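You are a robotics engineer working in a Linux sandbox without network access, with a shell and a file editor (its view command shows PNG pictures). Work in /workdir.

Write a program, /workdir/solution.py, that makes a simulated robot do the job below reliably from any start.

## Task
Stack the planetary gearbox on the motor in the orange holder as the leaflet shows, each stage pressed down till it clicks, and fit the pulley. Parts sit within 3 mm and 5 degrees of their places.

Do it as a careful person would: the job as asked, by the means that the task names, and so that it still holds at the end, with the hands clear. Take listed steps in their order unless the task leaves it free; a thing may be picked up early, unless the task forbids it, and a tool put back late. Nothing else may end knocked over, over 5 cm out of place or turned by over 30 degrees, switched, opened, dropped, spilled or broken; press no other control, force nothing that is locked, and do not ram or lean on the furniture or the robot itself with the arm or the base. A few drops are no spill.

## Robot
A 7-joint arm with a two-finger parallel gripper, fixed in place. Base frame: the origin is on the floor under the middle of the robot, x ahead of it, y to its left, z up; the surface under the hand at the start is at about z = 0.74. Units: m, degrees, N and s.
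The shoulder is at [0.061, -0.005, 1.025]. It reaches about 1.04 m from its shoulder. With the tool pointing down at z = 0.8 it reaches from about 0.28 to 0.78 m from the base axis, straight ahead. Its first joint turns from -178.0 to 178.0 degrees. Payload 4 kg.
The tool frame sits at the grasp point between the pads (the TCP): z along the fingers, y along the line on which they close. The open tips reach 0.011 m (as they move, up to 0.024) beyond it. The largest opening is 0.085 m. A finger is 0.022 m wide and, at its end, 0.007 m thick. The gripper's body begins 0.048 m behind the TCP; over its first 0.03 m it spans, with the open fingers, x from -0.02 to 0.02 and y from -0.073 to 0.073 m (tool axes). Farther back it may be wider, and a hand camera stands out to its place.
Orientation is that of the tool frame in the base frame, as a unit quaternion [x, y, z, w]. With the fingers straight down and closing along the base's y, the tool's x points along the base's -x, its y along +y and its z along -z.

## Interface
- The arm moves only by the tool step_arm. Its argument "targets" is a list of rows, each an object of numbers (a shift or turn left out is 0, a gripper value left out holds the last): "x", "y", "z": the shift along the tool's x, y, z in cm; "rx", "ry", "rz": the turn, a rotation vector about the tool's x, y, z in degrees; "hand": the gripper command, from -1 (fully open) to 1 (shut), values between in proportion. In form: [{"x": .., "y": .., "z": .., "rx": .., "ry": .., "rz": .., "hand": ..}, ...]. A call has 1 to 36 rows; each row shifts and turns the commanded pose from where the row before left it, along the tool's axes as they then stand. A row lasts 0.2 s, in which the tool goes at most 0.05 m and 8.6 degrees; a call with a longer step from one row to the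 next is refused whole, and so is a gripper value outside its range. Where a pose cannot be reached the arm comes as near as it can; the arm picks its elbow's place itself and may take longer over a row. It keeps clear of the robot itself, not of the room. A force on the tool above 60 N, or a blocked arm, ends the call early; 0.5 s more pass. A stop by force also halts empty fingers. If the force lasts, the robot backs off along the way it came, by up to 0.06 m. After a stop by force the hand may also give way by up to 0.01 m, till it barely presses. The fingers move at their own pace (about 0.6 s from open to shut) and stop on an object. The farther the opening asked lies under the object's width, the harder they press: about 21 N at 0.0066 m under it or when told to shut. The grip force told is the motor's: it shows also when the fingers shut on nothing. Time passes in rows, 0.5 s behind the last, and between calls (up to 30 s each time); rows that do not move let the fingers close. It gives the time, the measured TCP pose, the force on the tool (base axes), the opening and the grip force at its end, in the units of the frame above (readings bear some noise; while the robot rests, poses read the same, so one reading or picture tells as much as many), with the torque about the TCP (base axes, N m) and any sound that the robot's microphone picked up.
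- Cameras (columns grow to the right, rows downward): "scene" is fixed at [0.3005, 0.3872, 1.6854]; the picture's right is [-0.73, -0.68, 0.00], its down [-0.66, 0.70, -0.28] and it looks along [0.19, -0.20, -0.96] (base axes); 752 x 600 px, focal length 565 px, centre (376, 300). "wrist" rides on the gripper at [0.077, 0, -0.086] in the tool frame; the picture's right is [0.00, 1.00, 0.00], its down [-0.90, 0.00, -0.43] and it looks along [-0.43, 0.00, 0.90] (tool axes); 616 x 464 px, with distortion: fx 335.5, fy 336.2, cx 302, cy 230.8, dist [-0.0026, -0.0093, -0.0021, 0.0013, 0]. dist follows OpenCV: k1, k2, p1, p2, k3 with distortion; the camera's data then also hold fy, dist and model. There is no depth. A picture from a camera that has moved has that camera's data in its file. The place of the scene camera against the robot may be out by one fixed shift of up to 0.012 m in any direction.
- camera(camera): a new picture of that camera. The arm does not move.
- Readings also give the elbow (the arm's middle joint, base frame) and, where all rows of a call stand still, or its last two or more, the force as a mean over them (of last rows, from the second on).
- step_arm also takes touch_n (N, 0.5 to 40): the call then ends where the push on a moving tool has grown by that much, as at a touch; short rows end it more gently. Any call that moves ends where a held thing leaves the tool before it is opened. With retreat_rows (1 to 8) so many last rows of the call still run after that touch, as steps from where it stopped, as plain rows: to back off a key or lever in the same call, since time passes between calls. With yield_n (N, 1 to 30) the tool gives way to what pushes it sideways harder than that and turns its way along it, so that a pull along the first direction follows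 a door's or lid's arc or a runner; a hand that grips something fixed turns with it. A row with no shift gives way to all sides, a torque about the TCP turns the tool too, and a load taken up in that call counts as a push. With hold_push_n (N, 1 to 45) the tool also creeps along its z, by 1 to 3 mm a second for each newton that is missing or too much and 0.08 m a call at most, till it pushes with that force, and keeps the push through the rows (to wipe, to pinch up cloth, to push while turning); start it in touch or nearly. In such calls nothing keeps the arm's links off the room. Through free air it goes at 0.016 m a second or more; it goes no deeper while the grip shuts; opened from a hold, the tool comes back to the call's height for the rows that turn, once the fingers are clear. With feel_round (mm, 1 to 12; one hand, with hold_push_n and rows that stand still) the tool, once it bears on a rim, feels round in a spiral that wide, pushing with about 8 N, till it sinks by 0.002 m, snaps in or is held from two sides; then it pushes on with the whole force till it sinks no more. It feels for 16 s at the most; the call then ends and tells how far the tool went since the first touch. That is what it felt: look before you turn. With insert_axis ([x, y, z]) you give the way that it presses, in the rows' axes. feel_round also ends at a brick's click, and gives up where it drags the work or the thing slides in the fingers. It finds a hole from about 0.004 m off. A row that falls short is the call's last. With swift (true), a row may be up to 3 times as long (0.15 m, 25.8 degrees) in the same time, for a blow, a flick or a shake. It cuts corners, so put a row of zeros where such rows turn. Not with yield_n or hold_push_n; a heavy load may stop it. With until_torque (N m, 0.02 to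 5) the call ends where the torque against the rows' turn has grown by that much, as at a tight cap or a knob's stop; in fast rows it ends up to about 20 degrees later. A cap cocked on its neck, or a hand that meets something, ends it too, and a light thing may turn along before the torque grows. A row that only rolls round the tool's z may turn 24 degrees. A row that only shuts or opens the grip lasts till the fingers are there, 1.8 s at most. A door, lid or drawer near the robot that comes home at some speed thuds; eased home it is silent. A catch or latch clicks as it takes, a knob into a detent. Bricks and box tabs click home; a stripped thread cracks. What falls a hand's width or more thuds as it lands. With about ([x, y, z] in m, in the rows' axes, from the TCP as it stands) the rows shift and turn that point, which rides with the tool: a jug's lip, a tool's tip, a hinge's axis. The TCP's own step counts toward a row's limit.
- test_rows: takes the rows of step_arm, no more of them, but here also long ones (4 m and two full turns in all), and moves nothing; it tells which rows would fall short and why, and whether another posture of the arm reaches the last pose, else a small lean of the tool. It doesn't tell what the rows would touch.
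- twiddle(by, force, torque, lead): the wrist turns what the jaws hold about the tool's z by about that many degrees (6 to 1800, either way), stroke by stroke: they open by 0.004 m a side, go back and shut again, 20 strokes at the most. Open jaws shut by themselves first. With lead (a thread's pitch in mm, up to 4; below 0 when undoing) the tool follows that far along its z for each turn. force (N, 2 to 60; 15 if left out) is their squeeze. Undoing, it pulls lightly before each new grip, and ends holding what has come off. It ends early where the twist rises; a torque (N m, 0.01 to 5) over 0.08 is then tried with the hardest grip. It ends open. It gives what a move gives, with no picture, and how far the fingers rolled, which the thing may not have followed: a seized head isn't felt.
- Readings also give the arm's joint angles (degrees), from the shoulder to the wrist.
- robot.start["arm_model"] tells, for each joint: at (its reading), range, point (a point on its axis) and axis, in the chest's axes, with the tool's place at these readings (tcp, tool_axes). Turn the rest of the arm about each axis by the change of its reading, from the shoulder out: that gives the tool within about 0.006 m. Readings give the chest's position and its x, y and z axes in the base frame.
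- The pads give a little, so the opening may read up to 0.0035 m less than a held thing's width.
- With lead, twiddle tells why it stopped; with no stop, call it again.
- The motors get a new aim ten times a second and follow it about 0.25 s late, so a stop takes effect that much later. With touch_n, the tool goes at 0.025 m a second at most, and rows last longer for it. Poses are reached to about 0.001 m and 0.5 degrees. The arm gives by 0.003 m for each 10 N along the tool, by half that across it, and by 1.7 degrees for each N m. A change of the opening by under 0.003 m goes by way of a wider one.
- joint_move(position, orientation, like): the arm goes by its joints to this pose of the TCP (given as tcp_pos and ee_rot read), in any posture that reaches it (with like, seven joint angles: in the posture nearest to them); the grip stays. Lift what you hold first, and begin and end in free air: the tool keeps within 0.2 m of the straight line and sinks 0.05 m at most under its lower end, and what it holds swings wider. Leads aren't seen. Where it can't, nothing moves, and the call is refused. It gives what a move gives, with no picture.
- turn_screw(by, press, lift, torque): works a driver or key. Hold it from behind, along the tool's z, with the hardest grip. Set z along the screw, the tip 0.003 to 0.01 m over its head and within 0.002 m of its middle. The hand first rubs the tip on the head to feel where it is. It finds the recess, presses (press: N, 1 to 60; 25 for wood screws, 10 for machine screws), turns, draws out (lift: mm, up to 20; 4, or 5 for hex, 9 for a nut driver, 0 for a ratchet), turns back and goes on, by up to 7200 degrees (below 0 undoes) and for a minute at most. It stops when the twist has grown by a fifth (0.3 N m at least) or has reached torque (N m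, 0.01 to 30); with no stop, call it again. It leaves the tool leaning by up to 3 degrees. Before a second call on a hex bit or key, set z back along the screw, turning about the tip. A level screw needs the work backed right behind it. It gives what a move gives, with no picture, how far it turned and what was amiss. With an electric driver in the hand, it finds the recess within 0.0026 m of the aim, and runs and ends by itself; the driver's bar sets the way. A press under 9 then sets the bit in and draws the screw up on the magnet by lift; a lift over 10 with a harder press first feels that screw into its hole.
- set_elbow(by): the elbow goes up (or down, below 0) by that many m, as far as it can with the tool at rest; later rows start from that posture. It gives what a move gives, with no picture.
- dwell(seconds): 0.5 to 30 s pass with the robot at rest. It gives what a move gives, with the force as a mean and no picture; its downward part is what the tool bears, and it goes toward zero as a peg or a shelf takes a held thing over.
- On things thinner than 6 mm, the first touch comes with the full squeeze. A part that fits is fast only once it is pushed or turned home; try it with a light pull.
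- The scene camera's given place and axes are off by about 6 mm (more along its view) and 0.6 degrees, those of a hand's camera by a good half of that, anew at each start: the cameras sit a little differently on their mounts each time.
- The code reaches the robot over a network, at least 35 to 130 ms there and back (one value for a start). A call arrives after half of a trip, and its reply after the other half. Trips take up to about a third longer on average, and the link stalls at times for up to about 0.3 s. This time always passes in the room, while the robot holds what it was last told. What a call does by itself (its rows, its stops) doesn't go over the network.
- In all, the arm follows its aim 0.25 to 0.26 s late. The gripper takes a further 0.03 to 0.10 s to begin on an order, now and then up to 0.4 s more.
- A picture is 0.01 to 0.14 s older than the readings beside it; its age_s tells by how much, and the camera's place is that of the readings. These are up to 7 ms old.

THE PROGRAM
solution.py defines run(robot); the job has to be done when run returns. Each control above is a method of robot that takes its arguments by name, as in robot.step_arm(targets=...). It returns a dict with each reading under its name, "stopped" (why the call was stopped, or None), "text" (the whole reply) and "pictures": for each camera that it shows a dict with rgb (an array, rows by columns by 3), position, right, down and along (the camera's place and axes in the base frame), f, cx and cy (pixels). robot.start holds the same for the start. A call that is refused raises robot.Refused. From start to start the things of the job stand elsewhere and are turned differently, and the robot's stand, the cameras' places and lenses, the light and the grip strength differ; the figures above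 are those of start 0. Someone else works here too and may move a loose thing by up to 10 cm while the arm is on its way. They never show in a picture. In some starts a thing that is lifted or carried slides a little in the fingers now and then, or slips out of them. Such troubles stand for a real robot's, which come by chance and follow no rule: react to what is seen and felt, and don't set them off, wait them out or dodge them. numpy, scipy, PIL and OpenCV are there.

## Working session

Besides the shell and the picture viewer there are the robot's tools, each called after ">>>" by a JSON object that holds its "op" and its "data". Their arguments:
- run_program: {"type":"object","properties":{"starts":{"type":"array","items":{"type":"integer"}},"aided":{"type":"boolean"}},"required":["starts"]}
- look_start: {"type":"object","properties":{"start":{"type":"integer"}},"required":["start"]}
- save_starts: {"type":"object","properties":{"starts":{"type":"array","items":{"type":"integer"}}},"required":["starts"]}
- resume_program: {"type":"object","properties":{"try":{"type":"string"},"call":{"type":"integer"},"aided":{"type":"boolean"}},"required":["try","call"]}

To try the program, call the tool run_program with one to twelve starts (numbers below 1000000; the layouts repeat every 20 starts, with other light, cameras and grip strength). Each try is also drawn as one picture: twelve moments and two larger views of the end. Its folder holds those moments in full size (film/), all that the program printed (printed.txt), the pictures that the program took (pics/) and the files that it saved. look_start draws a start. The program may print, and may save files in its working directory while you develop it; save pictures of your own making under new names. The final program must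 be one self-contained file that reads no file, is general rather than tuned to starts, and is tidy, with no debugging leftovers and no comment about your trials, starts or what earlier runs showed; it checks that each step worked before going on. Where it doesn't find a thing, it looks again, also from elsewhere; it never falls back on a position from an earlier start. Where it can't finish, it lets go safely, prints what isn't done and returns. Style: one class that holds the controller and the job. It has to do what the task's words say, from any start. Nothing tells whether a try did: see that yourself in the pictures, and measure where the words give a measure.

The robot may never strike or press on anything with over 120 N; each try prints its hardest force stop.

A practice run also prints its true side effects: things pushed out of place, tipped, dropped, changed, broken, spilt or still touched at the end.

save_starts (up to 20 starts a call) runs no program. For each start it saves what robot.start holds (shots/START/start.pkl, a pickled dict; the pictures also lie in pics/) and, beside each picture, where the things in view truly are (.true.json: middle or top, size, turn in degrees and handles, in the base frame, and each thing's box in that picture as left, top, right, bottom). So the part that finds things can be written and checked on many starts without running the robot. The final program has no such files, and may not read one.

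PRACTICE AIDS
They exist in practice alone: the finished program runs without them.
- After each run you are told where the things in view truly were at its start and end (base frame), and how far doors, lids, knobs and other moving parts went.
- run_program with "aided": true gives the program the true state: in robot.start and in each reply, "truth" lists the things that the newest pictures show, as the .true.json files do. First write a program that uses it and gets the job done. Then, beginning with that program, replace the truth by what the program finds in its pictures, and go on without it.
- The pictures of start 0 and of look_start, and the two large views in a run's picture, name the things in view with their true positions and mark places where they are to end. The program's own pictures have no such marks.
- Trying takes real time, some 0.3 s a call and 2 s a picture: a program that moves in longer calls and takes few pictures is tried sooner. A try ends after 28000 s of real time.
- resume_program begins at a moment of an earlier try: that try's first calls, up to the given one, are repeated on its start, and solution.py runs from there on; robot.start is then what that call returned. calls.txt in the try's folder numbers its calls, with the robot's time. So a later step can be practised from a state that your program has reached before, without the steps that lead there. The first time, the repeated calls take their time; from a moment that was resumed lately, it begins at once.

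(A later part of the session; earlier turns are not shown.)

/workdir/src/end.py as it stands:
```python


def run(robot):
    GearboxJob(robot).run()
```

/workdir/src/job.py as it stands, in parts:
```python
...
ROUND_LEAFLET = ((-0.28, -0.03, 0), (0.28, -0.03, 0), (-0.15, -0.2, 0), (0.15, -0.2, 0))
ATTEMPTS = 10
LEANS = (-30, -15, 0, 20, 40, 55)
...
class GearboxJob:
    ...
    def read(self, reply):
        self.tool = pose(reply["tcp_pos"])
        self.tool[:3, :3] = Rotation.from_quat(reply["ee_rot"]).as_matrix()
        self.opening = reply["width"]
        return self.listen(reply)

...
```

```bash
cd /workdir; grep -E "pick|take|Trouble|RECOVER|found" runs/036_start145/trace.txt | cut -c1-120 | head -60; python3 - <<'E'
import glob,re
rows=[]
for f in sorted(glob.glob('runs/0[23][0-9]_*/trace.txt')):
    if f[5:8] not in ('023','028','030','033','035','036'): continue
    t=open(f).read(); F=[int(x) for x in re.findall(r'force (\d+)',t)]
    rows.append((max(F) if F else 0,t.count('held thing left'),t.count(' take ')))
import numpy as np
r=np.array(rows)
for lo,hi in ((0,25),(25,32),(32,39),(39,60)):
    m=(r[:,0]>=lo)&(r[:,0]<hi); print(lo,hi,m.sum(),r[m,1].sum(),r[m,2].sum())
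print(np.bincount(r[:,1]))
E
grep -B12 -A8 "pop" runs/036_start143/trace.txt | cut -c1-130
```

```text
 22  43.9 pick blue stage
 30  61.2   take [-63.6, 42.5, -13.4, 106.5, 17.4, 32.9, 20.2] [0.0, -0.4, -0.1]
 32  65.1  picked roll 36 force 22 [-65.2, 37.0, -15.7, 104.7, 15.0, 40.2, 22.3]
Trouble: stopped in row 7: the held thing left the tool; the commanded pose is now the measured one
 33  67.4 RECOVER 0.0 [ 345.7 -323.6  812.8]
 39  78.1 found True blue stage [ 329.74 -342.78  759.67] ([0.331, -0.343, 0.753], 0.0, 0)
 39  78.1 pick blue stage
 47  93.1   take [-55.5, 41.2, -5.4, 107.9, 7.2, 31.4, -44.2] [-0.4, 0.1, 0.8]
 49  97.0  picked roll -38 force 22 [-57.0, 35.5, -7.6, 106.2, 7.3, 39.0, -44.4]
Trouble: stopped in row 10: the held thing left the tool; the commanded pose is now the measured one
 51 101.0 RECOVER 0.0 [ 365.7 -227.9  871.5]
 57 109.4 found True blue stage [ 341.78 -318.68  759.64] ([0.343, -0.319, 0.753], 12.0, 0)
 57 109.4 pick blue stage
 65 124.4   take [-54.3, 40.6, -8.2, 110.1, 10.8, 30.2, -39.6] [1.1, -0.4, 0.1]
 67 128.2  picked roll -30 force 22 [-55.6, 34.4, -9.7, 108.7, 9.0, 37.5, -37.8]
 87 156.3 pick red stage
 96 170.0   take [-72.5, 35.5, -0.9, 123.7, 1.6, 20.9, -36.1] [0.6, 0.5, 0.0]
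Trouble: stopped in row 8: the held thing left the tool; the commanded pose is now the measured one
 98 174.6 RECOVER 0.0001 [ 171.8 -337.8  813.9]
104 184.0 found True red stage [ 174.02 -338.76  759.68] ([0.175, -0.339, 0.753], 75.0, 0)
104 184.0 pick red stage
112 197.2   take [-80.9, 36.5, -12.6, 123.1, 19.9, 22.2, -52.8] [-0.1, 0.3, -0.6]
Trouble: stopped in row 8: the held thing left the tool; the commanded pose is now the measured one
114 201.4 RECOVER 0.0 [ 174.  -338.7  814.1]
120 210.9 found True red stage [ 174.82 -336.97  759.72] ([0.175, -0.337, 0.753], 76.0, 0)
120 210.9 pick red stage
128 224.1   take [-78.4, 36.0, -9.6, 123.3, 16.0, 21.9, -49.2] [0.0, -0.3, 0.4]
Trouble: stopped in row 8: the held thing left the tool; the commanded pose is now the measured one
130 228.7 RECOVER 0.0 [ 174.  -337.9  814.9]
136 238.4 found True red stage [ 168.97 -341.98  759.72] ([0.17, -0.342, 0.753], 80.0, 0)
136 238.4 pick red stage
144 252.2   take [-85.9, 37.4, -18.3, 122.6, 28.0, 24.0, 35.2] [0.5, -0.3, 0.9]
Trouble: stopped in row 8: the held thing left the tool; the commanded pose is now the measured one
146 256.9 RECOVER 0.0001 [ 168.7 -342.1  814.3]
152 268.1 found True red stage [ 166.17 -347.6   759.66] ([0.167, -0.348, 0.753], 99.0, 0)
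152 268.1 pick red stage
160 282.6   take [-76.1, 36.1, -3.6, 122.0, 5.2, 22.0, -102.9] [-0.5, 0.2, -0.9]
Trouble: stopped in row 7: the held thing left the tool; the commanded pose is now the measured one
162 286.3 RECOVER 0.0002 [ 165.9 -349.1  810.9]
168 299.2 found True red stage [ 166.84 -348.19  759.68] ([0.167, -0.349, 0.753], 99.0, 0)
168 299.2 pick red stage
176 313.9   take [-72.3, 35.9, 1.5, 122.3, -2.8, 21.8, -94.9] [-0.3, -0.5, 0.3]
178 317.9  picked roll -98 force 22 [-71.3, 28.7, 2.8, 120.5, -2.9, 30.7, -94.7]
200 351.2 pick output stage
208 362.6   take [-66.2, 34.0, -10.0, 131.0, 19.8, 16.4, -52.2] [0.4, -0.2, 0.9]
210 366.5  picked roll -33 force 22 [-71.9, 26.4, -17.4, 128.6, 16.8, 27.1, -49.9]
232 399.5 pick pulley
240 412.1   take [-38.0, 48.2, -30.6, 100.0, 34.8, 41.6, -35.5] [0.0, 0.1, -0.5]
242 416.0  picked roll -6 force 22 [-40.5, 43.8, -35.0, 98.2, 32.0, 48.4, -33.4]
269 456.8 RECOVER 0.0575 [ 401.8 -247.3  944.3]
0 25 15 9 70
25 32 14 8 63
32 39 16 6 70
39 60 19 16 98
[47  5  7  3  1  0  0  1]
   [69 t=116.7] heard: snap
 69 116.7   touch 2 True 4.2
 70 118.4   push 3.5 869.7 [-0.52, 0.53, 3.19]
 74 122.3   locate [ 0.21 -0.09 -0.37  0.91 -0.03 -0.04]
 74 122.3  inspect True ([0.474, -0.318, 0.834], 45.0, 0)
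 74 122.3 pick red stage
 85 139.9   locate [-0.01  0.01  0.08  0.    0.   -0.07]
 85 139.9   take [-33.0, 51.5, 28.4, 87.7, -29.9, 48.2, -79.3] [-0.4, 0.0, 0.4]
 87 143.8  picked roll -103 force 28 [-31.7, 47.1, 30.8, 86.1, -27.5, 54.1, -81.2]
 90 153.0  grip [-0.28  1.24 13.66] moved [0.26 1.42 9.24] [ 0.16 -0.07  0.1 ]
 90 153.0   locate [ 0.17 -0.55  0.04 -0.   -0.   -0.09]
 90 153.0  present roll 88 [ 0.17 -0.55 -0.09]
   [96 t=163.2] heard: snap, pop
 96 163.2   IN   [-0.16 -0.6   3.5   0.05 -0.27  0.02] F [1.68 1.97 1.33]
100 166.2   locate [-0.41 -0.75  0.48  0.2   0.52 -0.61]
100 166.2  inspect True ([0.474, -0.318, 0.854], -135.0, 0)
105 175.0   touch 2 True 3.6
106 176.8   push 3.5 890.1 [-0.46, -0.41, 3.2]
110 180.9   locate [-0.6  -0.73  0.36  0.43  0.54 -0.67]
110 180.9  inspect True ([0.474, -0.318, 0.854], -135.0, 0)
114 193.8   touch 2 True 7.6
```

```bash
cd /workdir; sed -n '/^110 180.9  inspect/,/pick pulley/p' runs/036_start143/trace.txt | cut -c1-130; echo; grep -B12 -A14 "pop" runs/036_start144/trace.txt | cut -c1-130
```

```text
110 180.9  inspect True ([0.474, -0.318, 0.854], -135.0, 0)
114 193.8   touch 2 True 7.6
   [115 t=195.6] heard: snap
115 195.6   push 5 845.8 [-1.65, 1.64, 1.2]
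116 198.0 pick output stage
124 209.1   locate [-0.04 -0.16 -0.    0.   -0.    0.02]
124 209.1   take [-58.6, 44.3, 3.5, 99.0, -4.3, 36.6, 33.5] [0.1, 0.6, 0.0]
126 213.0  picked roll 30 force 27 [-58.5, 39.0, 3.9, 97.7, -3.8, 43.2, 33.2]
129 217.9  grip [-0.35  0.13  4.89] moved [-0.4   0.57  0.24] [-0.17 -1.07  0.27]
129 217.9   locate [ 0.16 -0.28  0.24  0.    0.   -0.35]
129 217.9  present roll -9 [ 0.16 -0.28 -0.35]
134 226.0   miss [ 0.27  0.23  5.42  0.1  -0.09 -0.23] F [-0.24  1.62  3.2 ]
140 233.4   IN   [-0.14  0.55  3.18 -0.11 -0.36 -0.1 ] F [-0.27  0.91  0.11]
144 236.7   locate [ 0.24  0.02  1.39  0.25 -0.07  0.12]
144 236.7  inspect True ([0.474, -0.319, 0.886], 45.0, 0)
147 243.1   touch 2 True 6.0
148 244.9   push 3.5 933.6 [-0.18, 0.27, 2.83]
   [149 t=246.7] heard: snap
149 246.7   push 4.5 932.7 [-0.36, 0.32, 4.1]
153 250.7   locate [ 0.05 -0.06  0.32  0.18 -0.05  0.14]
153 250.7  inspect True ([0.474, -0.318, 0.885], 45.0, 0)
153 250.7 pick pulley

251 400.6   push 3.5 933.5 [-0.21, 0.31, 2.83]
   [252 t=402.4] heard: snap
252 402.4   push 4.5 932.6 [-0.25, 0.62, 3.83]
256 406.2   locate [-0.06 -0.19 -0.22 -0.    0.07  0.09]
256 406.2  inspect True ([0.31, -0.561, 0.885], 179.0, 0)
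256 406.2 pick pulley
264 421.5   locate [-0.12 -0.19 -0.03 -0.   -0.   -0.68]
264 421.5   take [-51.2, 48.9, 10.0, 87.7, -10.6, 44.2, 16.0] [0.2, -0.3, 0.2]
266 425.4  picked roll 8 force 26 [-50.6, 44.2, 10.8, 86.2, -9.6, 50.4, 15.2]
269 429.5  grip [-0.5   0.56  8.2 ] moved [-0.06  0.85  0.65] [ 0.42 -0.5   0.99]
269 429.5   locate [ 0.11  0.09 -0.02 -0.   -0.   -0.01]
269 429.5  present roll 22 [ 0.11  0.09 -0.01]
   [277 t=444.2] heard: pop
277 444.2   touch 2.5 True -0.5
277 444.2   IN   [-0.13 -0.29  4.53 -0.22 -0.22  0.35] F [-0.94  1.77 -1.5 ]
281 447.6   locate [ 0.    0.05 -0.61  1.23 -2.12  0.14]
281 447.6  inspect True ([0.31, -0.561, 0.893], 119.0, 0)
284 456.7   touch 2 True 4.3
285 458.5   push 3.5 925.8 [-0.11, 0.49, 2.98]
289 462.4   locate [-0.16  0.07 -0.44  0.46 -2.15  0.86]
289 462.4  inspect True ([0.31, -0.561, 0.893], 119.0, 0)
293 474.4   touch 2 True 6.1
   [294 t=476.2] heard: snap
294 476.2   push 5 846.3 [-0.44, 3.93, 1.9]
295 478.6 RECOVER 0.0 [ 312.  -482.3  883.8]
The gearbox is stacked and the pulley is fitted.
```

```bash
cd /workdir; sed -i 's/^ATTEMPTS = 10/ATTEMPTS = 15/' src/job.py; cat src/vis.py src/job.py src/end.py > solution.py; cp solution.py w/solution_037.py; awk 'length>120' solution.py; python3 -m py_compile solution.py; grep -n "truth\|open(\|pickle\|DEBUG\|start [0-9]\|trial" solution.py; grep -n "print(" solution.py; grep -n "^class \|^def run" solution.py; grep -n "#" solution.py | cut -c1-140; sed -n '/def survey/,/def find_tumbled/p;/def in_sight/,/def take(/p' solution.py
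```

```text
1203:                print(f"Trouble: {trouble}")
1215:        print("Not done: " + "; ".join(undone) if undone else "The gearbox is stacked and the pulley is fitted.")
622:class Trouble(Exception):
626:class GearboxJob:
1218:def run(robot):
17:# ------------------------------------------------------------------ geometry
63:# -------------------------------------------------------------------- models
64:# A part's frame sits in the middle of its top face. An edge is a row of point (3),
65:# normal (3, pointing off the face) and, where a side wall hangs below it, how much lower
66:# its rounding makes it look from that side.
112:# posts: x, y, radius and height of what stands on the face; signal: what sets the face off
113:# from its surroundings; rings: a round pattern of that signal (from radius, to radius, weight).
135:# A part that has tumbled is known by its solid. patches: the pieces of its surface that have its tint
136:# (rows of point and normal, the normal as long as the area in square millimetres); dull: 1 where the
137:# tint shows only on patches that face up; hull: points on which it can lie; rests: how it can be turned then.
188:# -------------------------------------------------------------------- vision
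189:# mount is the correction of the camera's given pose, in the camera's own frame.
477:# ---------------------------------------------------------------- hand and arm
643:    # ------------------------------------------------------------------ motion
771:    # ----------------------------------------------------------------- looking
904:    # ----------------------------------------------------------------- picking
996:    # ----------------------------------------------------------------- turning
1058:    # ----------------------------------------------------------------- fitting
1180:    # --------------------------------------------------------------------- job
    def survey(self):
        """Finds the motor, the leaflet and the loose parts from above, and gives the views."""
        scene = self.look(camera="scene")
        views = [self.find_motor(scene)]
        for roll in (-50, 50):
            self.travel(self.lookout(self.motor[:3, 3], roll))
            views.append(self.look(FREE_ROWS))
        leaflet, score = find_leaflet([scene] + views, np.r_[self.motor[:2, 3], self.table])
        if score < 0.2:
            raise Trouble("the leaflet was not found")
        self.leaflet = leaflet
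        for view in views:
            self.note_parts(without_leaflet(view, self.leaflet, self.mount), self.motor[:3, 3], 0.42,
                            [name for name in LOOSE if name not in self.parts])
        return views

    def calibrate(self, views):
        """Views the motor from all round to learn how the camera sits on the hand, and the motor's exact pose."""
        centre = self.motor[:3, 3]
        for roll, height, ahead, lean in CALIBRATION_VIEWS:
            self.travel(self.view_pose(centre, azimuth(centre) + roll, height, ahead, lean, 0.02))
            views.append(self.look(FREE_ROWS))
        names = ["motor", *self.parts]
        poses, self.mount, shares = fit(views, [MODELS[name] for name in names], [self.motor, *self.parts.values()],
                                        self.mount, UPRIGHT, np.r_[[0.004] * 3, [0.007] * 3], (12, 8, 6, 4, 3, 2, 2, 2))
        if np.median(shares[0]) < 0.55:
            raise Trouble("the views of the motor do not agree")
        self.parts = dict(zip(names[1:], poses[1:]))
        self.motor, _ = keyed(views[-len(CALIBRATION_VIEWS):], "motor", poses[0], self.mount)
        self.table = self.motor[2, 3] - MODELS["motor"]["height"]
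        on_table = [T[:2, 3] for T in poses] + [apply(self.leaflet, [x, 0, 0])[:2] for x in (-0.2, 0.2)]
        self.spots = [(a + b) / 2 for a, b in itertools.combinations_with_replacement(on_table, 2)]

    def find(self, name):
        """Seeks a loose part from above, first where it was last, and notes the others on the way.
        Tells whether it stands upright; if it lay any other way, it has been turned."""
        places = [self.parts.pop(name)[:3, 3]] if name in self.parts else []
        places += [self.motor[:3, 3], *apply(self.leaflet, ROUND_LEAFLET)]
        self.take_posture(self.lookout(places[0], 0))
        for place in places:
            views = []
            for roll in (0, -100, 100):
                self.travel(self.lookout(place + 0.025 * spiral(max(self.setbacks - 1, 0)), roll))
                views.append(self.table_view())
                if name in self.note_parts(views[-1], place, 0.35, self.loose()):
                    return True
            T = self.find_tumbled(name, views, place)
            if T is not None:
                self.lay_out(name, T)
                return False
        raise Trouble(f"the {name} was not found")

    def find_tumbled(self, name, views, place):
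    def in_sight(self, name, grasp):
        """Tells whether the camera has a free view of the part when the tool is at that grasp."""
        return self.distance(apply(grasp, np.linspace([0.015, 0, 0], CAMERA, 20)), [name]) > 0

    def grasp_for(self, name):
        """The tool pose with the most room for taking the upright part; after setbacks, others in turn."""
        width, part = MODELS[name]["width"], self.parts[name]
        place = [*part[:2, 3], self.table + 0.004 + tip_reach(width)]
        grasps = [tool_down(place, yaw_of(part) + turn) for turn in range(0, 360, 15 if name == "pulley" else 90)]
        strains = np.array([self.strain(T, width + GAP, [name]) + 0.004 * (not self.in_sight(name, T)) for T in grasps])
        good = np.argsort(strains)[:np.sum(strains <= strains.min() + 0.0025 * self.setbacks)]
        return grasps[good[self.setbacks // 2 % len(good)]]

    def close_view(self, name, height, ahead):
        """Looks at a loose part from near by, and notes its pose and those of its neighbours."""
        centre = self.parts[name][:3, 3]
        self.travel(self.view_pose(centre, yaw_of(self.grasp_for(name)), height, ahead))
        view = self.table_view()
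        if name not in self.note_parts(view, centre, 0.15, self.loose()):
            raise Trouble(f"the {name} is not where it was")
        return view

    def pick(self, name):
        model = MODELS[name]
        self.open_to(model["width"] + GAP)
        views = [self.close_view(name, 0.07, 0.055), self.close_view(name, 0.055, 0.02)]
        self.parts[name], clarity = keyed(views[1:], name, self.parts[name], self.mount)
        if clarity < 0.25:
            raise Trouble(f"the turn of the {name} is not clear")
        grasp = self.grasp_for(name)
        if self.strain(grasp, model["width"] + GAP, [name]) > 1:
            self.lay_out(name, self.parts[name])
            raise Trouble(f"the {name} had to be moved out of a tight place")
        self.travel(in_reach(above(grasp, 0.03)))
        self.settle(in_reach(above(grasp, 0.03)), 0.0015)
        self.glide(grasp, 0.005, touch_n=6)
        self.settle(grasp, 0.001)
        gone = self.in_sight(name, grasp) and self.locate(self.look(), model, self.parts[name], 0.003, ON_TABLE) is None
        if gone or self.miss(grasp)[0] > 0.005:
            raise Trouble(f"the {name} is not between the fingers")
        self.take(name, self.parts[name])

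    def take(self, name, T):
```

>>> {"op": "run_program", "data": {"starts": [200,201,202,203,204,205,206,207,208,209], "aided": false}}

```text
start 200: the program ran to its end; ended at 326 s after 219 calls; force stops 0; side effects: none; picture: runs/037_start200/film.png
truly, at the start (base frame, m): toothed pulley middle [0.502, 0.463, 0.749], turned -52.0 degrees; blue gear stage middle [0.518, 0.229, 0.753], turned -140.0 degrees; red gear stage middle [0.511, 0.054, 0.753], turned -124.0 degrees; output stage middle [0.592, -0.02, 0.764], turned -177.0 degrees; green gear stage middle [0.525, 0.385, 0.753], turned -98.0 degrees
truly, at the end (base frame, m): toothed pulley middle [0.61, 0.26, 0.893], turned -90.0 degrees; blue gear stage middle [0.61, 0.26, 0.834], turned -90.0 degrees; red gear stage middle [0.61, 0.26, 0.854], turned -90.0 degrees; output stage middle [0.61, 0.26, 0.885], turned -90.0 degrees; arm motor middle [0.61, 0.26, 0.785], turned -90.0 degrees; planetary gearbox leaflet middle [0.791, 0.227, 0.873], turned -90.0 degrees; green gear stage middle [0.525, 0.385, 0.753], turned -98.0 degrees
The gearbox is stacked and the pulley is fitted.

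start 201: the program ran to its end; ended at 298 s after 194 calls; force stops 0; side effects: none; picture: runs/037_start201/film.png
truly, at the start (base frame, m): toothed pulley middle [0.562, -0.127, 0.749], turned 158.0 degrees; blue gear stage middle [0.568, 0.013, 0.753], turned 24.0 degrees; red gear stage middle [0.281, -0.257, 0.753], turned -67.0 degrees; output stage middle [0.189, -0.371, 0.764], turned -122.0 degrees; green gear stage middle [0.467, -0.064, 0.753], turned -143.0 degrees
truly, at the end (base frame, m): toothed pulley middle [0.438, -0.212, 0.893], turned 104.0 degrees; blue gear stage middle [0.438, -0.212, 0.834], turned 44.0 degrees; red gear stage middle [0.438, -0.212, 0.854], turned 44.0 degrees; output stage middle [0.438, -0.212, 0.885], turned -136.0 degrees; arm motor middle [0.438, -0.212, 0.785], turned -136.0 degrees; planetary gearbox leaflet middle [0.562, -0.337, 0.873], turned -136.0 degrees; green gear stage middle [0.467, -0.064, 0.753], turned -143.0 degrees
Trouble: stopped in row 8: the held thing left the tool; the commanded pose is now the measured one
The gearbox is stacked and the pulley is fitted.

start 202: the program ran to its end; ended at 308 s after 193 calls; force stops 0; side effects: none; picture: runs/037_start202/film.png
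truly, at the start (base frame, m): toothed pulley middle [0.437, -0.513, 0.749], turned -24.0 degrees; blue gear stage middle [0.362, -0.533, 0.753], turned -3.0 degrees; red gear stage middle [0.18, -0.538, 0.753], turned 43.0 degrees; output stage middle [0.083, -0.501, 0.764], turned -151.0 degrees; arm motor middle [0.26, -0.51, 0.785], turned -180.0 degrees
truly, at the end (base frame, m): toothed pulley middle [0.26, -0.509, 0.893], turned -62.0 degrees; blue gear stage middle [0.26, -0.509, 0.834], turned -2.0 degrees; red gear stage middle [0.26, -0.509, 0.854], turned 178.0 degrees; output stage middle [0.26, -0.509, 0.885], turned 178.0 degrees; arm motor middle [0.26, -0.509, 0.785], turned 178.0 degrees; planetary gearbox leaflet middle [0.24, -0.685, 0.873], turned -180.0 degrees; green gear stage middle [0.385, -0.425, 0.753], turned 172.0 degrees
Trouble: the pulley is not where it was
The gearbox is stacked and the pulley is fitted.

start 203: the program ran to its end; ended at 262 s after 167 calls; force stops 0; side effects: none; picture: runs/037_start203/film.png
truly, at the start (base frame, m): toothed pulley middle [0.635, -0.188, 0.749], turned -158.0 degrees; blue gear stage middle [0.369, -0.271, 0.753], turned 62.0 degrees; red gear stage middle [0.411, -0.407, 0.753], turned 29.0 degrees; output stage middle [0.296, -0.42, 0.764], turned 59.0 degrees
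truly, at the end (base frame, m): toothed pulley middle [0.474, -0.319, 0.893], turned 166.0 degrees; blue gear stage middle [0.474, -0.318, 0.834], turned 44.0 degrees; red gear stage middle [0.474, -0.318, 0.854], turned -136.0 degrees; output stage middle [0.474, -0.318, 0.885], turned 44.0 degrees; arm motor middle [0.474, -0.318, 0.785], turned -136.0 degrees; planetary gearbox leaflet middle [0.652, -0.396, 0.873], turned -134.0 degrees; green gear stage middle [0.502, -0.17, 0.753], turned -143.0 degrees
The gearbox is stacked and the pulley is fitted.

start 204: the program ran to its end; ended at 240 s after 153 calls; force stops 0; side effects: none; picture: runs/037_start204/film.png
truly, at the start (base frame, m): toothed pulley middle [0.351, -0.447, 0.749], turned 115.0 degrees; blue gear stage middle [0.425, -0.563, 0.753], turned 64.0 degrees; red gear stage middle [0.195, -0.498, 0.753], turned -14.0 degrees; output stage middle [0.058, -0.56, 0.764], turned -41.0 degrees; green gear stage middle [0.435, -0.475, 0.753], turned 172.0 degrees; arm motor middle [0.31, -0.56, 0.785], turned -180.0 degrees
truly, at the end (base frame, m): toothed pulley middle [0.31, -0.56, 0.893], turned 60.0 degrees; blue gear stage middle [0.31, -0.56, 0.834], turned 0.0 degrees; red gear stage middle [0.31, -0.56, 0.854], turned 0.0 degrees; output stage middle [0.31, -0.56, 0.885], turned 0.0 degrees; arm motor middle [0.31, -0.56, 0.785], turned -180.0 degrees; planetary gearbox leaflet middle [0.201, -0.72, 0.873], turned -178.0 degrees; green gear stage middle [0.435, -0.475, 0.753], turned 172.0 degrees
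The gearbox is stacked and the pulley is fitted.

start 205: the program ran to its end; ended at 288 s after 174 calls; force stops 0; side effects: none; picture: runs/037_start205/film.png
truly, at the start (base frame, m): toothed pulley middle [0.51, -0.151, 0.749], turned 80.0 degrees; blue gear stage middle [0.318, -0.362, 0.753], turned -19.0 degrees; red gear stage middle [0.173, -0.337, 0.753], turned 74.0 degrees; output stage middle [0.284, -0.273, 0.764], turned 88.0 degrees; arm motor middle [0.403, -0.248, 0.785], turned -135.0 degrees
truly, at the end (base frame, m): toothed pulley middle [0.403, -0.247, 0.893], turned 44.0 degrees; blue gear stage middle [0.403, -0.247, 0.834], turned 44.0 degrees; red gear stage middle [0.403, -0.247, 0.854], turned -136.0 degrees; output stage middle [0.403, -0.247, 0.885], turned -136.0 degrees; arm motor middle [0.403, -0.247, 0.785], turned -136.0 degrees; planetary gearbox leaflet middle [0.522, -0.406, 0.873], turned -136.0 degrees; green gear stage middle [0.431, -0.099, 0.753], turned -143.0 degrees
The gearbox is stacked and the pulley is fitted.

start 206: the program ran to its end; ended at 276 s after 175 calls; force stops 0; side effects: none; picture: runs/037_start206/film.png
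truly, at the start (base frame, m): toothed pulley middle [0.119, -0.554, 0.749], turned -158.0 degrees; blue gear stage middle [0.415, -0.545, 0.753], turned -12.0 degrees; red gear stage middle [0.168, -0.463, 0.753], turned -74.0 degrees; output stage middle [0.041, -0.509, 0.764], turned -24.0 degrees; green gear stage middle [0.335, -0.475, 0.753], turned 172.0 degrees
truly, at the end (base frame, m): toothed pulley middle [0.21, -0.56, 0.893], turned -179.0 degrees; blue gear stage middle [0.21, -0.56, 0.834], turned -1.0 degrees; red gear stage middle [0.21, -0.56, 0.854], turned 0.0 degrees; output stage middle [0.21, -0.56, 0.885], turned -1.0 degrees; arm motor middle [0.21, -0.56, 0.785], turned 180.0 degrees; planetary gearbox leaflet middle [0.16, -0.734, 0.873], turned -177.0 degrees; green gear stage middle [0.335, -0.475, 0.753], turned 172.0 degrees
The gearbox is stacked and the pulley is fitted.

start 207: the program ran to its end; ended at 297 s after 190 calls; force stops 0; side effects: none; picture: runs/037_start207/film.png
truly, at the start (base frame, m): toothed pulley middle [0.354, 0.4, 0.749], turned -164.0 degrees; blue gear stage middle [0.507, 0.419, 0.753], turned 140.0 degrees; red gear stage middle [0.578, 0.168, 0.753], turned -12.0 degrees; output stage middle [0.69, 0.213, 0.764], turned 179.0 degrees; arm motor middle [0.601, 0.332, 0.785], turned -45.0 degrees; green gear stage middle [0.453, 0.361, 0.753], turned -53.0 degrees; planetary gearbox leaflet middle [0.681, 0.505, 0.873], turned -46.0 degrees
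truly, at the end (base frame, m): toothed pulley middle [0.601, 0.333, 0.893], turned -166.0 degrees; blue gear stage middle [0.601, 0.333, 0.834], turned 135.0 degrees; red gear stage middle [0.601, 0.333, 0.854], turned -45.0 degrees; output stage middle [0.601, 0.333, 0.885], turned 135.0 degrees; arm motor middle [0.601, 0.333, 0.785], turned -45.0 degrees; planetary gearbox leaflet middle [0.681, 0.505, 0.873], turned -46.0 degrees; green gear stage middle [0.453, 0.361, 0.753], turned -53.0 degrees
The gearbox is stacked and the pulley is fitted.

start 208: the program ran to its end; ended at 496 s after 327 calls; force stops 0; side effects: none; picture: runs/037_start208/film.png
truly, at the start (base frame, m): toothed pulley middle [0.538, 0.212, 0.749], turned -166.0 degrees; blue gear stage middle [0.334, 0.428, 0.753], turned -117.0 degrees; red gear stage middle [0.579, 0.134, 0.753], turned 54.0 degrees; output stage middle [0.734, 0.167, 0.764], turned -119.0 degrees; green gear stage middle [0.382, 0.361, 0.753], turned -53.0 degrees; arm motor middle [0.53, 0.332, 0.785], turned -45.0 degrees; planetary gearbox leaflet middle [0.59, 0.491, 0.873], turned -46.0 degrees
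truly, at the end (base frame, m): toothed pulley middle [0.53, 0.332, 0.893], turned -106.0 degrees; blue gear stage middle [0.53, 0.332, 0.834], turned -44.0 degrees; red gear stage middle [0.53, 0.332, 0.854], turned -44.0 degrees; output stage middle [0.53, 0.332, 0.885], turned -44.0 degrees; arm motor middle [0.53, 0.332, 0.785], turned -44.0 degrees; planetary gearbox leaflet middle [0.59, 0.491, 0.873], turned -46.0 degrees; green gear stage middle [0.382, 0.361, 0.753], turned -53.0 degrees
Trouble: the blue stage does not go on
Trouble: the red stage is not where it was
Trouble: stopped in row 8: the held thing left the tool; the commanded pose is now the measured one
Trouble: stopped in row 9: the held thing left the tool; the commanded pose is now the measured one
The gearbox is stacked and the pulley is fitted.

start 209: the program ran to its end; ended at 260 s after 159 calls; force stops 0; side effects: none; picture: runs/037_start209/film.png
truly, at the start (base frame, m): toothed pulley middle [0.38, -0.153, 0.749], turned -84.0 degrees; blue gear stage middle [0.477, -0.033, 0.753], turned -81.0 degrees; red gear stage middle [0.241, -0.313, 0.753], turned -116.0 degrees; output stage middle [0.32, -0.354, 0.764], turned -118.0 degrees; arm motor middle [0.403, -0.248, 0.785], turned -135.0 degrees; planetary gearbox leaflet middle [0.52, -0.38, 0.873], turned -134.0 degrees; green gear stage middle [0.431, -0.099, 0.753], turned -143.0 degrees
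truly, at the end (base frame, m): toothed pulley middle [0.403, -0.248, 0.893], turned 164.0 degrees; blue gear stage middle [0.403, -0.248, 0.834], turned -136.0 degrees; red gear stage middle [0.403, -0.248, 0.854], turned -136.0 degrees; output stage middle [0.403, -0.248, 0.885], turned 44.0 degrees; arm motor middle [0.403, -0.248, 0.785], turned -136.0 degrees; planetary gearbox leaflet middle [0.52, -0.38, 0.873], turned -134.0 degrees; green gear stage middle [0.431, -0.099, 0.753], turned -143.0 degrees
Trouble: the blue stage is not where it was
The gearbox is stacked and the pulley is fitted.
```

```bash
cd /workdir; python3 - <<'E'
import cv2,numpy as np,glob,json
fs=sorted(glob.glob('runs/037_start208/pics/*_wrist.png'))
for i,f in enumerate(fs[:42]):
    j=json.load(open(f[:-3]+'json')); print(i,f[-13:-10],np.round(j['position'],4),end=' | ' if i%2==0 else '\n')
E
```

```text
0 000 [0.1811 0.4181 1.0947] | 1 005 [0.5784 0.3713 1.1704]
2 007 [0.6038 0.3105 1.1712] | 3 010 [0.5373 0.4044 1.1707]
4 013 [0.5079 0.3401 0.9603] | 5 015 [0.5691 0.3958 0.9828]
6 018 [0.5467 0.3603 0.9515] | 7 020 [0.5928 0.376  0.9759]
8 023 [0.5536 0.3188 0.9605] | 9 025 [0.606  0.3407 0.9831]
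10 028 [0.5281 0.2956 0.9496] | 11 032 [0.3498 0.4214 0.9079]
12 034 [0.3838 0.4051 0.8961] | 13 040 [0.4002 0.3957 0.8454]
14 047 [0.5478 0.3503 0.9508] | 15 049 [0.5832 0.383  0.9488]
16 055 [0.5828 0.3848 0.9426] | 17 060 [0.5828 0.3865 0.9418]
18 069 [0.5828 0.3846 0.9427] | 19 077 [0.5818 0.3838 0.9416]
20 082 [0.5821 0.385  0.9427] | 21 088 [0.5816 0.3854 0.9417]
22 093 [0.5829 0.383  0.9424] | 23 103 [0.5464 0.3488 0.96  ]
24 106 [0.583  0.3835 0.9481] | 25 114 [0.582  0.3839 0.9432]
26 122 [0.5825 0.3853 0.942 ] | 27 126 [0.581  0.3849 0.9415]
28 134 [0.5825 0.3825 0.9432] | 29 140 [0.5822 0.3841 0.9435]
30 148 [0.5829 0.3825 0.9421] | 31 152 [0.5831 0.3849 0.9423]
32 170 [0.3744 0.4921 1.1695] | 33 173 [0.351  0.4203 0.9107]
34 175 [0.3809 0.4047 0.8953] | 35 180 [0.4006 0.3951 0.8448]
36 186 [0.5491 0.352  0.9508] | 37 188 [0.5824 0.3849 0.946 ]
38 196 [0.582  0.3861 0.9681] | 39 206 [0.5819 0.3867 0.9676]
40 210 [0.5897 0.1506 0.9097] | 41 212 [0.6123 0.1779 0.8953]
```

>>> {"op": "run_program", "data": {"starts": [210,211,212,213,214,215,216,217,218,219], "aided": false}}

```text
start 210: the program ran to its end; ended at 289 s after 183 calls; force stops 0; side effects: none; picture: runs/038_start210/film.png
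truly, at the start (base frame, m): toothed pulley middle [0.488, -0.479, 0.749], turned -107.0 degrees; blue gear stage middle [0.17, -0.428, 0.753], turned -109.0 degrees; red gear stage middle [0.379, -0.508, 0.753], turned -97.0 degrees; output stage middle [0.008, -0.411, 0.764], turned 149.0 degrees
truly, at the end (base frame, m): toothed pulley middle [0.26, -0.51, 0.893], turned -120.0 degrees; blue gear stage middle [0.26, -0.51, 0.834], turned 0.0 degrees; red gear stage middle [0.26, -0.51, 0.854], turned 180.0 degrees; output stage middle [0.26, -0.51, 0.885], turned 180.0 degrees; arm motor middle [0.26, -0.51, 0.785], turned 180.0 degrees; planetary gearbox leaflet middle [0.286, -0.694, 0.873], turned -177.0 degrees; green gear stage middle [0.385, -0.425, 0.753], turned 172.0 degrees
The gearbox is stacked and the pulley is fitted.

start 211: the program ran to its end; ended at 423 s after 271 calls; force stops 0; side effects: none; picture: runs/038_start211/film.png
truly, at the start (base frame, m): toothed pulley middle [0.578, -0.057, 0.749], turned 176.0 degrees; blue gear stage middle [0.426, -0.19, 0.753], turned 6.0 degrees; red gear stage middle [0.398, -0.381, 0.753], turned -16.0 degrees; output stage middle [0.302, -0.476, 0.764], turned -12.0 degrees; green gear stage middle [0.537, -0.134, 0.753], turned -143.0 degrees; arm motor middle [0.509, -0.283, 0.785], turned -135.0 degrees
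truly, at the end (base frame, m): toothed pulley middle [0.509, -0.283, 0.893], turned 106.0 degrees; blue gear stage middle [0.509, -0.283, 0.834], turned 45.0 degrees; red gear stage middle [0.509, -0.283, 0.854], turned 44.0 degrees; output stage middle [0.509, -0.283, 0.885], turned 44.0 degrees; arm motor middle [0.509, -0.283, 0.785], turned -135.0 degrees; planetary gearbox leaflet middle [0.623, -0.409, 0.873], turned -140.0 degrees; green gear stage middle [0.537, -0.134, 0.753], turned -143.0 degrees
Trouble: the output stage does not go on
The gearbox is stacked and the pulley is fitted.

start 212: the program ran to its end; ended at 422 s after 237 calls; force stops 0; side effects: none; picture: runs/038_start212/film.png
truly, at the start (base frame, m): toothed pulley middle [0.497, -0.171, 0.749], turned 127.0 degrees; blue gear stage middle [0.486, -0.041, 0.753], turned 107.0 degrees; red gear stage middle [0.335, -0.19, 0.753], turned 19.0 degrees; output stage middle [0.285, -0.346, 0.764], turned 124.0 degrees; planetary gearbox leaflet middle [0.47, -0.46, 0.873], turned -136.0 degrees; arm motor middle [0.403, -0.248, 0.785], turned -135.0 degrees; green gear stage middle [0.431, -0.099, 0.753], turned -143.0 degrees
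truly, at the end (base frame, m): toothed pulley middle [0.403, -0.248, 0.893], turned 166.0 degrees; blue gear stage middle [0.403, -0.248, 0.834], turned 45.0 degrees; red gear stage middle [0.403, -0.248, 0.854], turned -135.0 degrees; output stage middle [0.403, -0.248, 0.885], turned -136.0 degrees; arm motor middle [0.403, -0.248, 0.785], turned -135.0 degrees; planetary gearbox leaflet middle [0.47, -0.46, 0.873], turned -136.0 degrees; green gear stage middle [0.431, -0.099, 0.753], turned -143.0 degrees; driver chuck middle [0.658, -0.473, 0.768], turned to 0.0 degrees (shut 0.0, open 360.0)
truly, parts that move: driver chuck turns from 0 (shut) to 360 (open) degrees: 0 at the start, 0 to 0 on the way, 0 at the end
Trouble: stopped in row 17: the held thing left the tool; the commanded pose is now the measured one
Trouble: stopped in row 8: the held thing left the tool; the commanded pose is now the measured one
Trouble: stopped in row 8: the held thing left the tool; the commanded pose is now the measured one
Trouble: the pulley had to be moved out of a tight place
The gearbox is stacked and the pulley is fitted.

start 213: the program ran to its end; ended at 330 s after 213 calls; force stops 0; side effects: none; picture: runs/038_start213/film.png
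truly, at the start (base frame, m): toothed pulley middle [0.658, -0.094, 0.749], turned -68.0 degrees; blue gear stage middle [0.422, -0.413, 0.753], turned 22.0 degrees; red gear stage middle [0.307, -0.433, 0.753], turned -180.0 degrees; output stage middle [0.405, -0.244, 0.764], turned -135.0 degrees
truly, at the end (base frame, m): toothed pulley middle [0.509, -0.283, 0.893], turned -76.0 degrees; blue gear stage middle [0.509, -0.283, 0.834], turned 45.0 degrees; red gear stage middle [0.509, -0.283, 0.854], turned -135.0 degrees; output stage middle [0.509, -0.283, 0.885], turned -135.0 degrees; arm motor middle [0.509, -0.283, 0.785], turned -135.0 degrees; planetary gearbox leaflet middle [0.63, -0.427, 0.873], turned -135.0 degrees; green gear stage middle [0.537, -0.134, 0.753], turned -143.0 degrees
Trouble: the output stage is not where it was
The gearbox is stacked and the pulley is fitted.

start 214: the program ran to its end; ended at 275 s after 163 calls; force stops 0; side effects: none; picture: runs/038_start214/film.png
truly, at the start (base frame, m): toothed pulley middle [0.498, 0.297, 0.749], turned -52.0 degrees; blue gear stage middle [0.562, 0.517, 0.753], turned -119.0 degrees; red gear stage middle [0.523, 0.196, 0.753], turned 67.0 degrees; output stage middle [0.601, 0.042, 0.764], turned 78.0 degrees
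truly, at the end (base frame, m): toothed pulley middle [0.61, 0.26, 0.893], turned -150.0 degrees; blue gear stage middle [0.61, 0.26, 0.834], turned -90.0 degrees; red gear stage middle [0.61, 0.26, 0.854], turned -90.0 degrees; output stage middle [0.61, 0.26, 0.885], turned 90.0 degrees; arm motor middle [0.61, 0.26, 0.785], turned -90.0 degrees; planetary gearbox leaflet middle [0.8, 0.321, 0.873], turned -92.0 degrees; green gear stage middle [0.525, 0.385, 0.753], turned -98.0 degrees
The gearbox is stacked and the pulley is fitted.

start 215: the program ran to its end; ended at 396 s after 269 calls; force stops 0; side effects: none; picture: runs/038_start215/film.png
truly, at the start (base frame, m): toothed pulley middle [0.55, -0.114, 0.749], turned -98.0 degrees; blue gear stage middle [0.419, -0.253, 0.753], turned -59.0 degrees; red gear stage middle [0.263, -0.375, 0.753], turned 153.0 degrees; output stage middle [0.364, -0.309, 0.764], turned -145.0 degrees; arm motor middle [0.474, -0.318, 0.785], turned -135.0 degrees; planetary gearbox leaflet middle [0.587, -0.41, 0.873], turned -134.0 degrees; green gear stage middle [0.502, -0.17, 0.753], turned -143.0 degrees
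truly, at the end (base frame, m): toothed pulley middle [0.474, -0.318, 0.893], turned -136.0 degrees; blue gear stage middle [0.474, -0.318, 0.834], turned 44.0 degrees; red gear stage middle [0.474, -0.318, 0.854], turned -136.0 degrees; output stage middle [0.474, -0.318, 0.885], turned -136.0 degrees; arm motor middle [0.474, -0.318, 0.785], turned -136.0 degrees; planetary gearbox leaflet middle [0.587, -0.41, 0.873], turned -134.0 degrees; green gear stage middle [0.502, -0.17, 0.753], turned -143.0 degrees
Trouble: stopped in row 8: the held thing left the tool; the commanded pose is now the measured one
The gearbox is stacked and the pulley is fitted.

start 216: the program ran to its end; ended at 356 s after 209 calls; force stops 0; side effects: none; picture: runs/038_start216/film.png
truly, at the start (base frame, m): toothed pulley middle [0.29, 0.592, 0.749], turned 81.0 degrees; blue gear stage middle [0.307, 0.455, 0.753], turned -147.0 degrees; red gear stage middle [0.504, 0.366, 0.753], turned -152.0 degrees; output stage middle [0.636, 0.379, 0.764], turned -157.0 degrees
truly, at the end (base frame, m): toothed pulley middle [0.49, 0.46, 0.893], turned 1.0 degrees; blue gear stage middle [0.49, 0.46, 0.834], turned -180.0 degrees; red gear stage middle [0.49, 0.46, 0.854], turned 0.0 degrees; output stage middle [0.49, 0.46, 0.885], turned -179.0 degrees; arm motor middle [0.49, 0.46, 0.785], turned 0.0 degrees; planetary gearbox leaflet middle [0.574, 0.614, 0.873], turned 2.0 degrees; green gear stage middle [0.365, 0.375, 0.753], turned -8.0 degrees
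truly, parts that move: driver chuck turns from 0 (shut) to 360 (open) degrees: 0 at the start, 0 to 0 on the way, 0 at the end
Trouble: stopped in row 7: the held thing left the tool; the commanded pose is now the measured one
The gearbox is stacked and the pulley is fitted.

start 217: the program ran to its end; ended at 345 s after 219 calls; force stops 0; side effects: none; picture: runs/038_start217/film.png
truly, at the start (base frame, m): toothed pulley middle [0.439, 0.424, 0.749], turned -152.0 degrees; blue gear stage middle [0.513, 0.343, 0.753], turned -120.0 degrees; red gear stage middle [0.654, 0.119, 0.753], turned -2.0 degrees; output stage middle [0.524, 0.192, 0.764], turned 8.0 degrees; arm motor middle [0.601, 0.262, 0.785], turned -45.0 degrees; green gear stage middle [0.453, 0.29, 0.753], turned -53.0 degrees
truly, at the end (base frame, m): toothed pulley middle [0.601, 0.262, 0.893], turned -164.0 degrees; blue gear stage middle [0.601, 0.262, 0.834], turned 136.0 degrees; red gear stage middle [0.601, 0.262, 0.854], turned -44.0 degrees; output stage middle [0.601, 0.262, 0.885], turned -44.0 degrees; arm motor middle [0.601, 0.262, 0.785], turned -44.0 degrees; planetary gearbox leaflet middle [0.741, 0.374, 0.873], turned -48.0 degrees; green gear stage middle [0.453, 0.29, 0.753], turned -53.0 degrees
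Trouble: stopped in row 8: the held thing left the tool; the commanded pose is now the measured one
Trouble: stopped in row 9: the held thing left the tool; the commanded pose is now the measured one
The gearbox is stacked and the pulley is fitted.

start 218: the program ran to its end; ended at 322 s after 202 calls; force stops 0; side effects: none; picture: runs/038_start218/film.png
truly, at the start (base frame, m): toothed pulley middle [0.551, -0.353, 0.749], turned -80.0 degrees; blue gear stage middle [0.322, -0.342, 0.753], turned -42.0 degrees; red gear stage middle [0.211, -0.483, 0.753], turned -168.0 degrees; output stage middle [0.195, -0.394, 0.764], turned 48.0 degrees; arm motor middle [0.31, -0.46, 0.785], turned -180.0 degrees; planetary gearbox leaflet middle [0.328, -0.648, 0.873], turned -180.0 degrees; green gear stage middle [0.435, -0.375, 0.753], turned 172.0 degrees
truly, at the end (base frame, m): toothed pulley middle [0.311, -0.46, 0.893], turned -119.0 degrees; blue gear stage middle [0.311, -0.46, 0.834], turned 0.0 degrees; red gear stage middle [0.311, -0.46, 0.854], turned 0.0 degrees; output stage middle [0.311, -0.46, 0.885], turned 179.0 degrees; arm motor middle [0.311, -0.46, 0.785], turned 180.0 degrees; planetary gearbox leaflet middle [0.328, -0.648, 0.873], turned -180.0 degrees; green gear stage middle [0.435, -0.375, 0.753], turned 172.0 degrees
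Trouble: stopped in row 8: the held thing left the tool; the commanded pose is now the measured one
Trouble: stopped in row 8: the held thing left the tool; the commanded pose is now the measured one
The gearbox is stacked and the pulley is fitted.

start 219: the program ran to its end; ended at 301 s after 198 calls; force stops 0; side effects: none; picture: runs/038_start219/film.png
truly, at the start (base frame, m): toothed pulley middle [0.239, -0.432, 0.749], turned 102.0 degrees; blue gear stage middle [0.489, -0.431, 0.753], turned 150.0 degrees; red gear stage middle [0.117, -0.515, 0.753], turned -138.0 degrees; output stage middle [0.149, -0.389, 0.764], turned -45.0 degrees; green gear stage middle [0.385, -0.425, 0.753], turned 172.0 degrees; arm motor middle [0.26, -0.51, 0.785], turned -180.0 degrees
truly, at the end (base frame, m): toothed pulley middle [0.26, -0.51, 0.893], turned -119.0 degrees; blue gear stage middle [0.26, -0.51, 0.834], turned 180.0 degrees; red gear stage middle [0.26, -0.51, 0.854], turned 180.0 degrees; output stage middle [0.26, -0.51, 0.885], turned 0.0 degrees; arm motor middle [0.26, -0.51, 0.785], turned 180.0 degrees; planetary gearbox leaflet middle [0.208, -0.702, 0.873], turned -180.0 degrees; green gear stage middle [0.385, -0.425, 0.753], turned 172.0 degrees
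The gearbox is stacked and the pulley is fitted.
```

```bash
cd /workdir; python3 - <<'E'
import cv2,numpy as np,glob,json
d='runs/037_start208/pics/'
ims=[cv2.imread(d+f'{n}_wrist.png') for n in ('047','055','152','188')]
cv2.imwrite('w/z.png',np.vstack([np.hstack(ims[:2]),np.hstack(ims[2:])]))
ims=[]
for r in sorted(glob.glob('runs/03[78]_start2*')):
    f=cv2.imread(r+'/film.png'); im=cv2.resize(f[600:1000,694:1226],(320,240),interpolation=cv2.INTER_AREA)
    cv2.putText(im,r[-3:],(4,232),0,0.6,(255,255,255),2); ims.append(im)
cv2.imwrite('w/ends.png',np.vstack([np.hstack(ims[i:i+5]) for i in range(0,20,5)]))
E
cat runs/03[78]_start2*/printed.txt | grep -v "^truly\|^start" | sed 's/row [0-9]*/row N/' | sort | uniq -c | cut -c1-120; grep -l "held thing" runs/03[78]_start2*/printed.txt | wc -l; cmp solution.py w/solution_037.py && echo same
```

```text
     20 The gearbox is stacked and the pulley is fitted.
     12 Trouble: stopped in row N: the held thing left the tool; the commanded pose is now the measured one
      1 Trouble: the blue stage does not go on
      1 Trouble: the blue stage is not where it was
      1 Trouble: the output stage does not go on
      1 Trouble: the output stage is not where it was
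      1 Trouble: the pulley had to be moved out of a tight place
      1 Trouble: the pulley is not where it was
      1 Trouble: the red stage is not where it was
7
same
```

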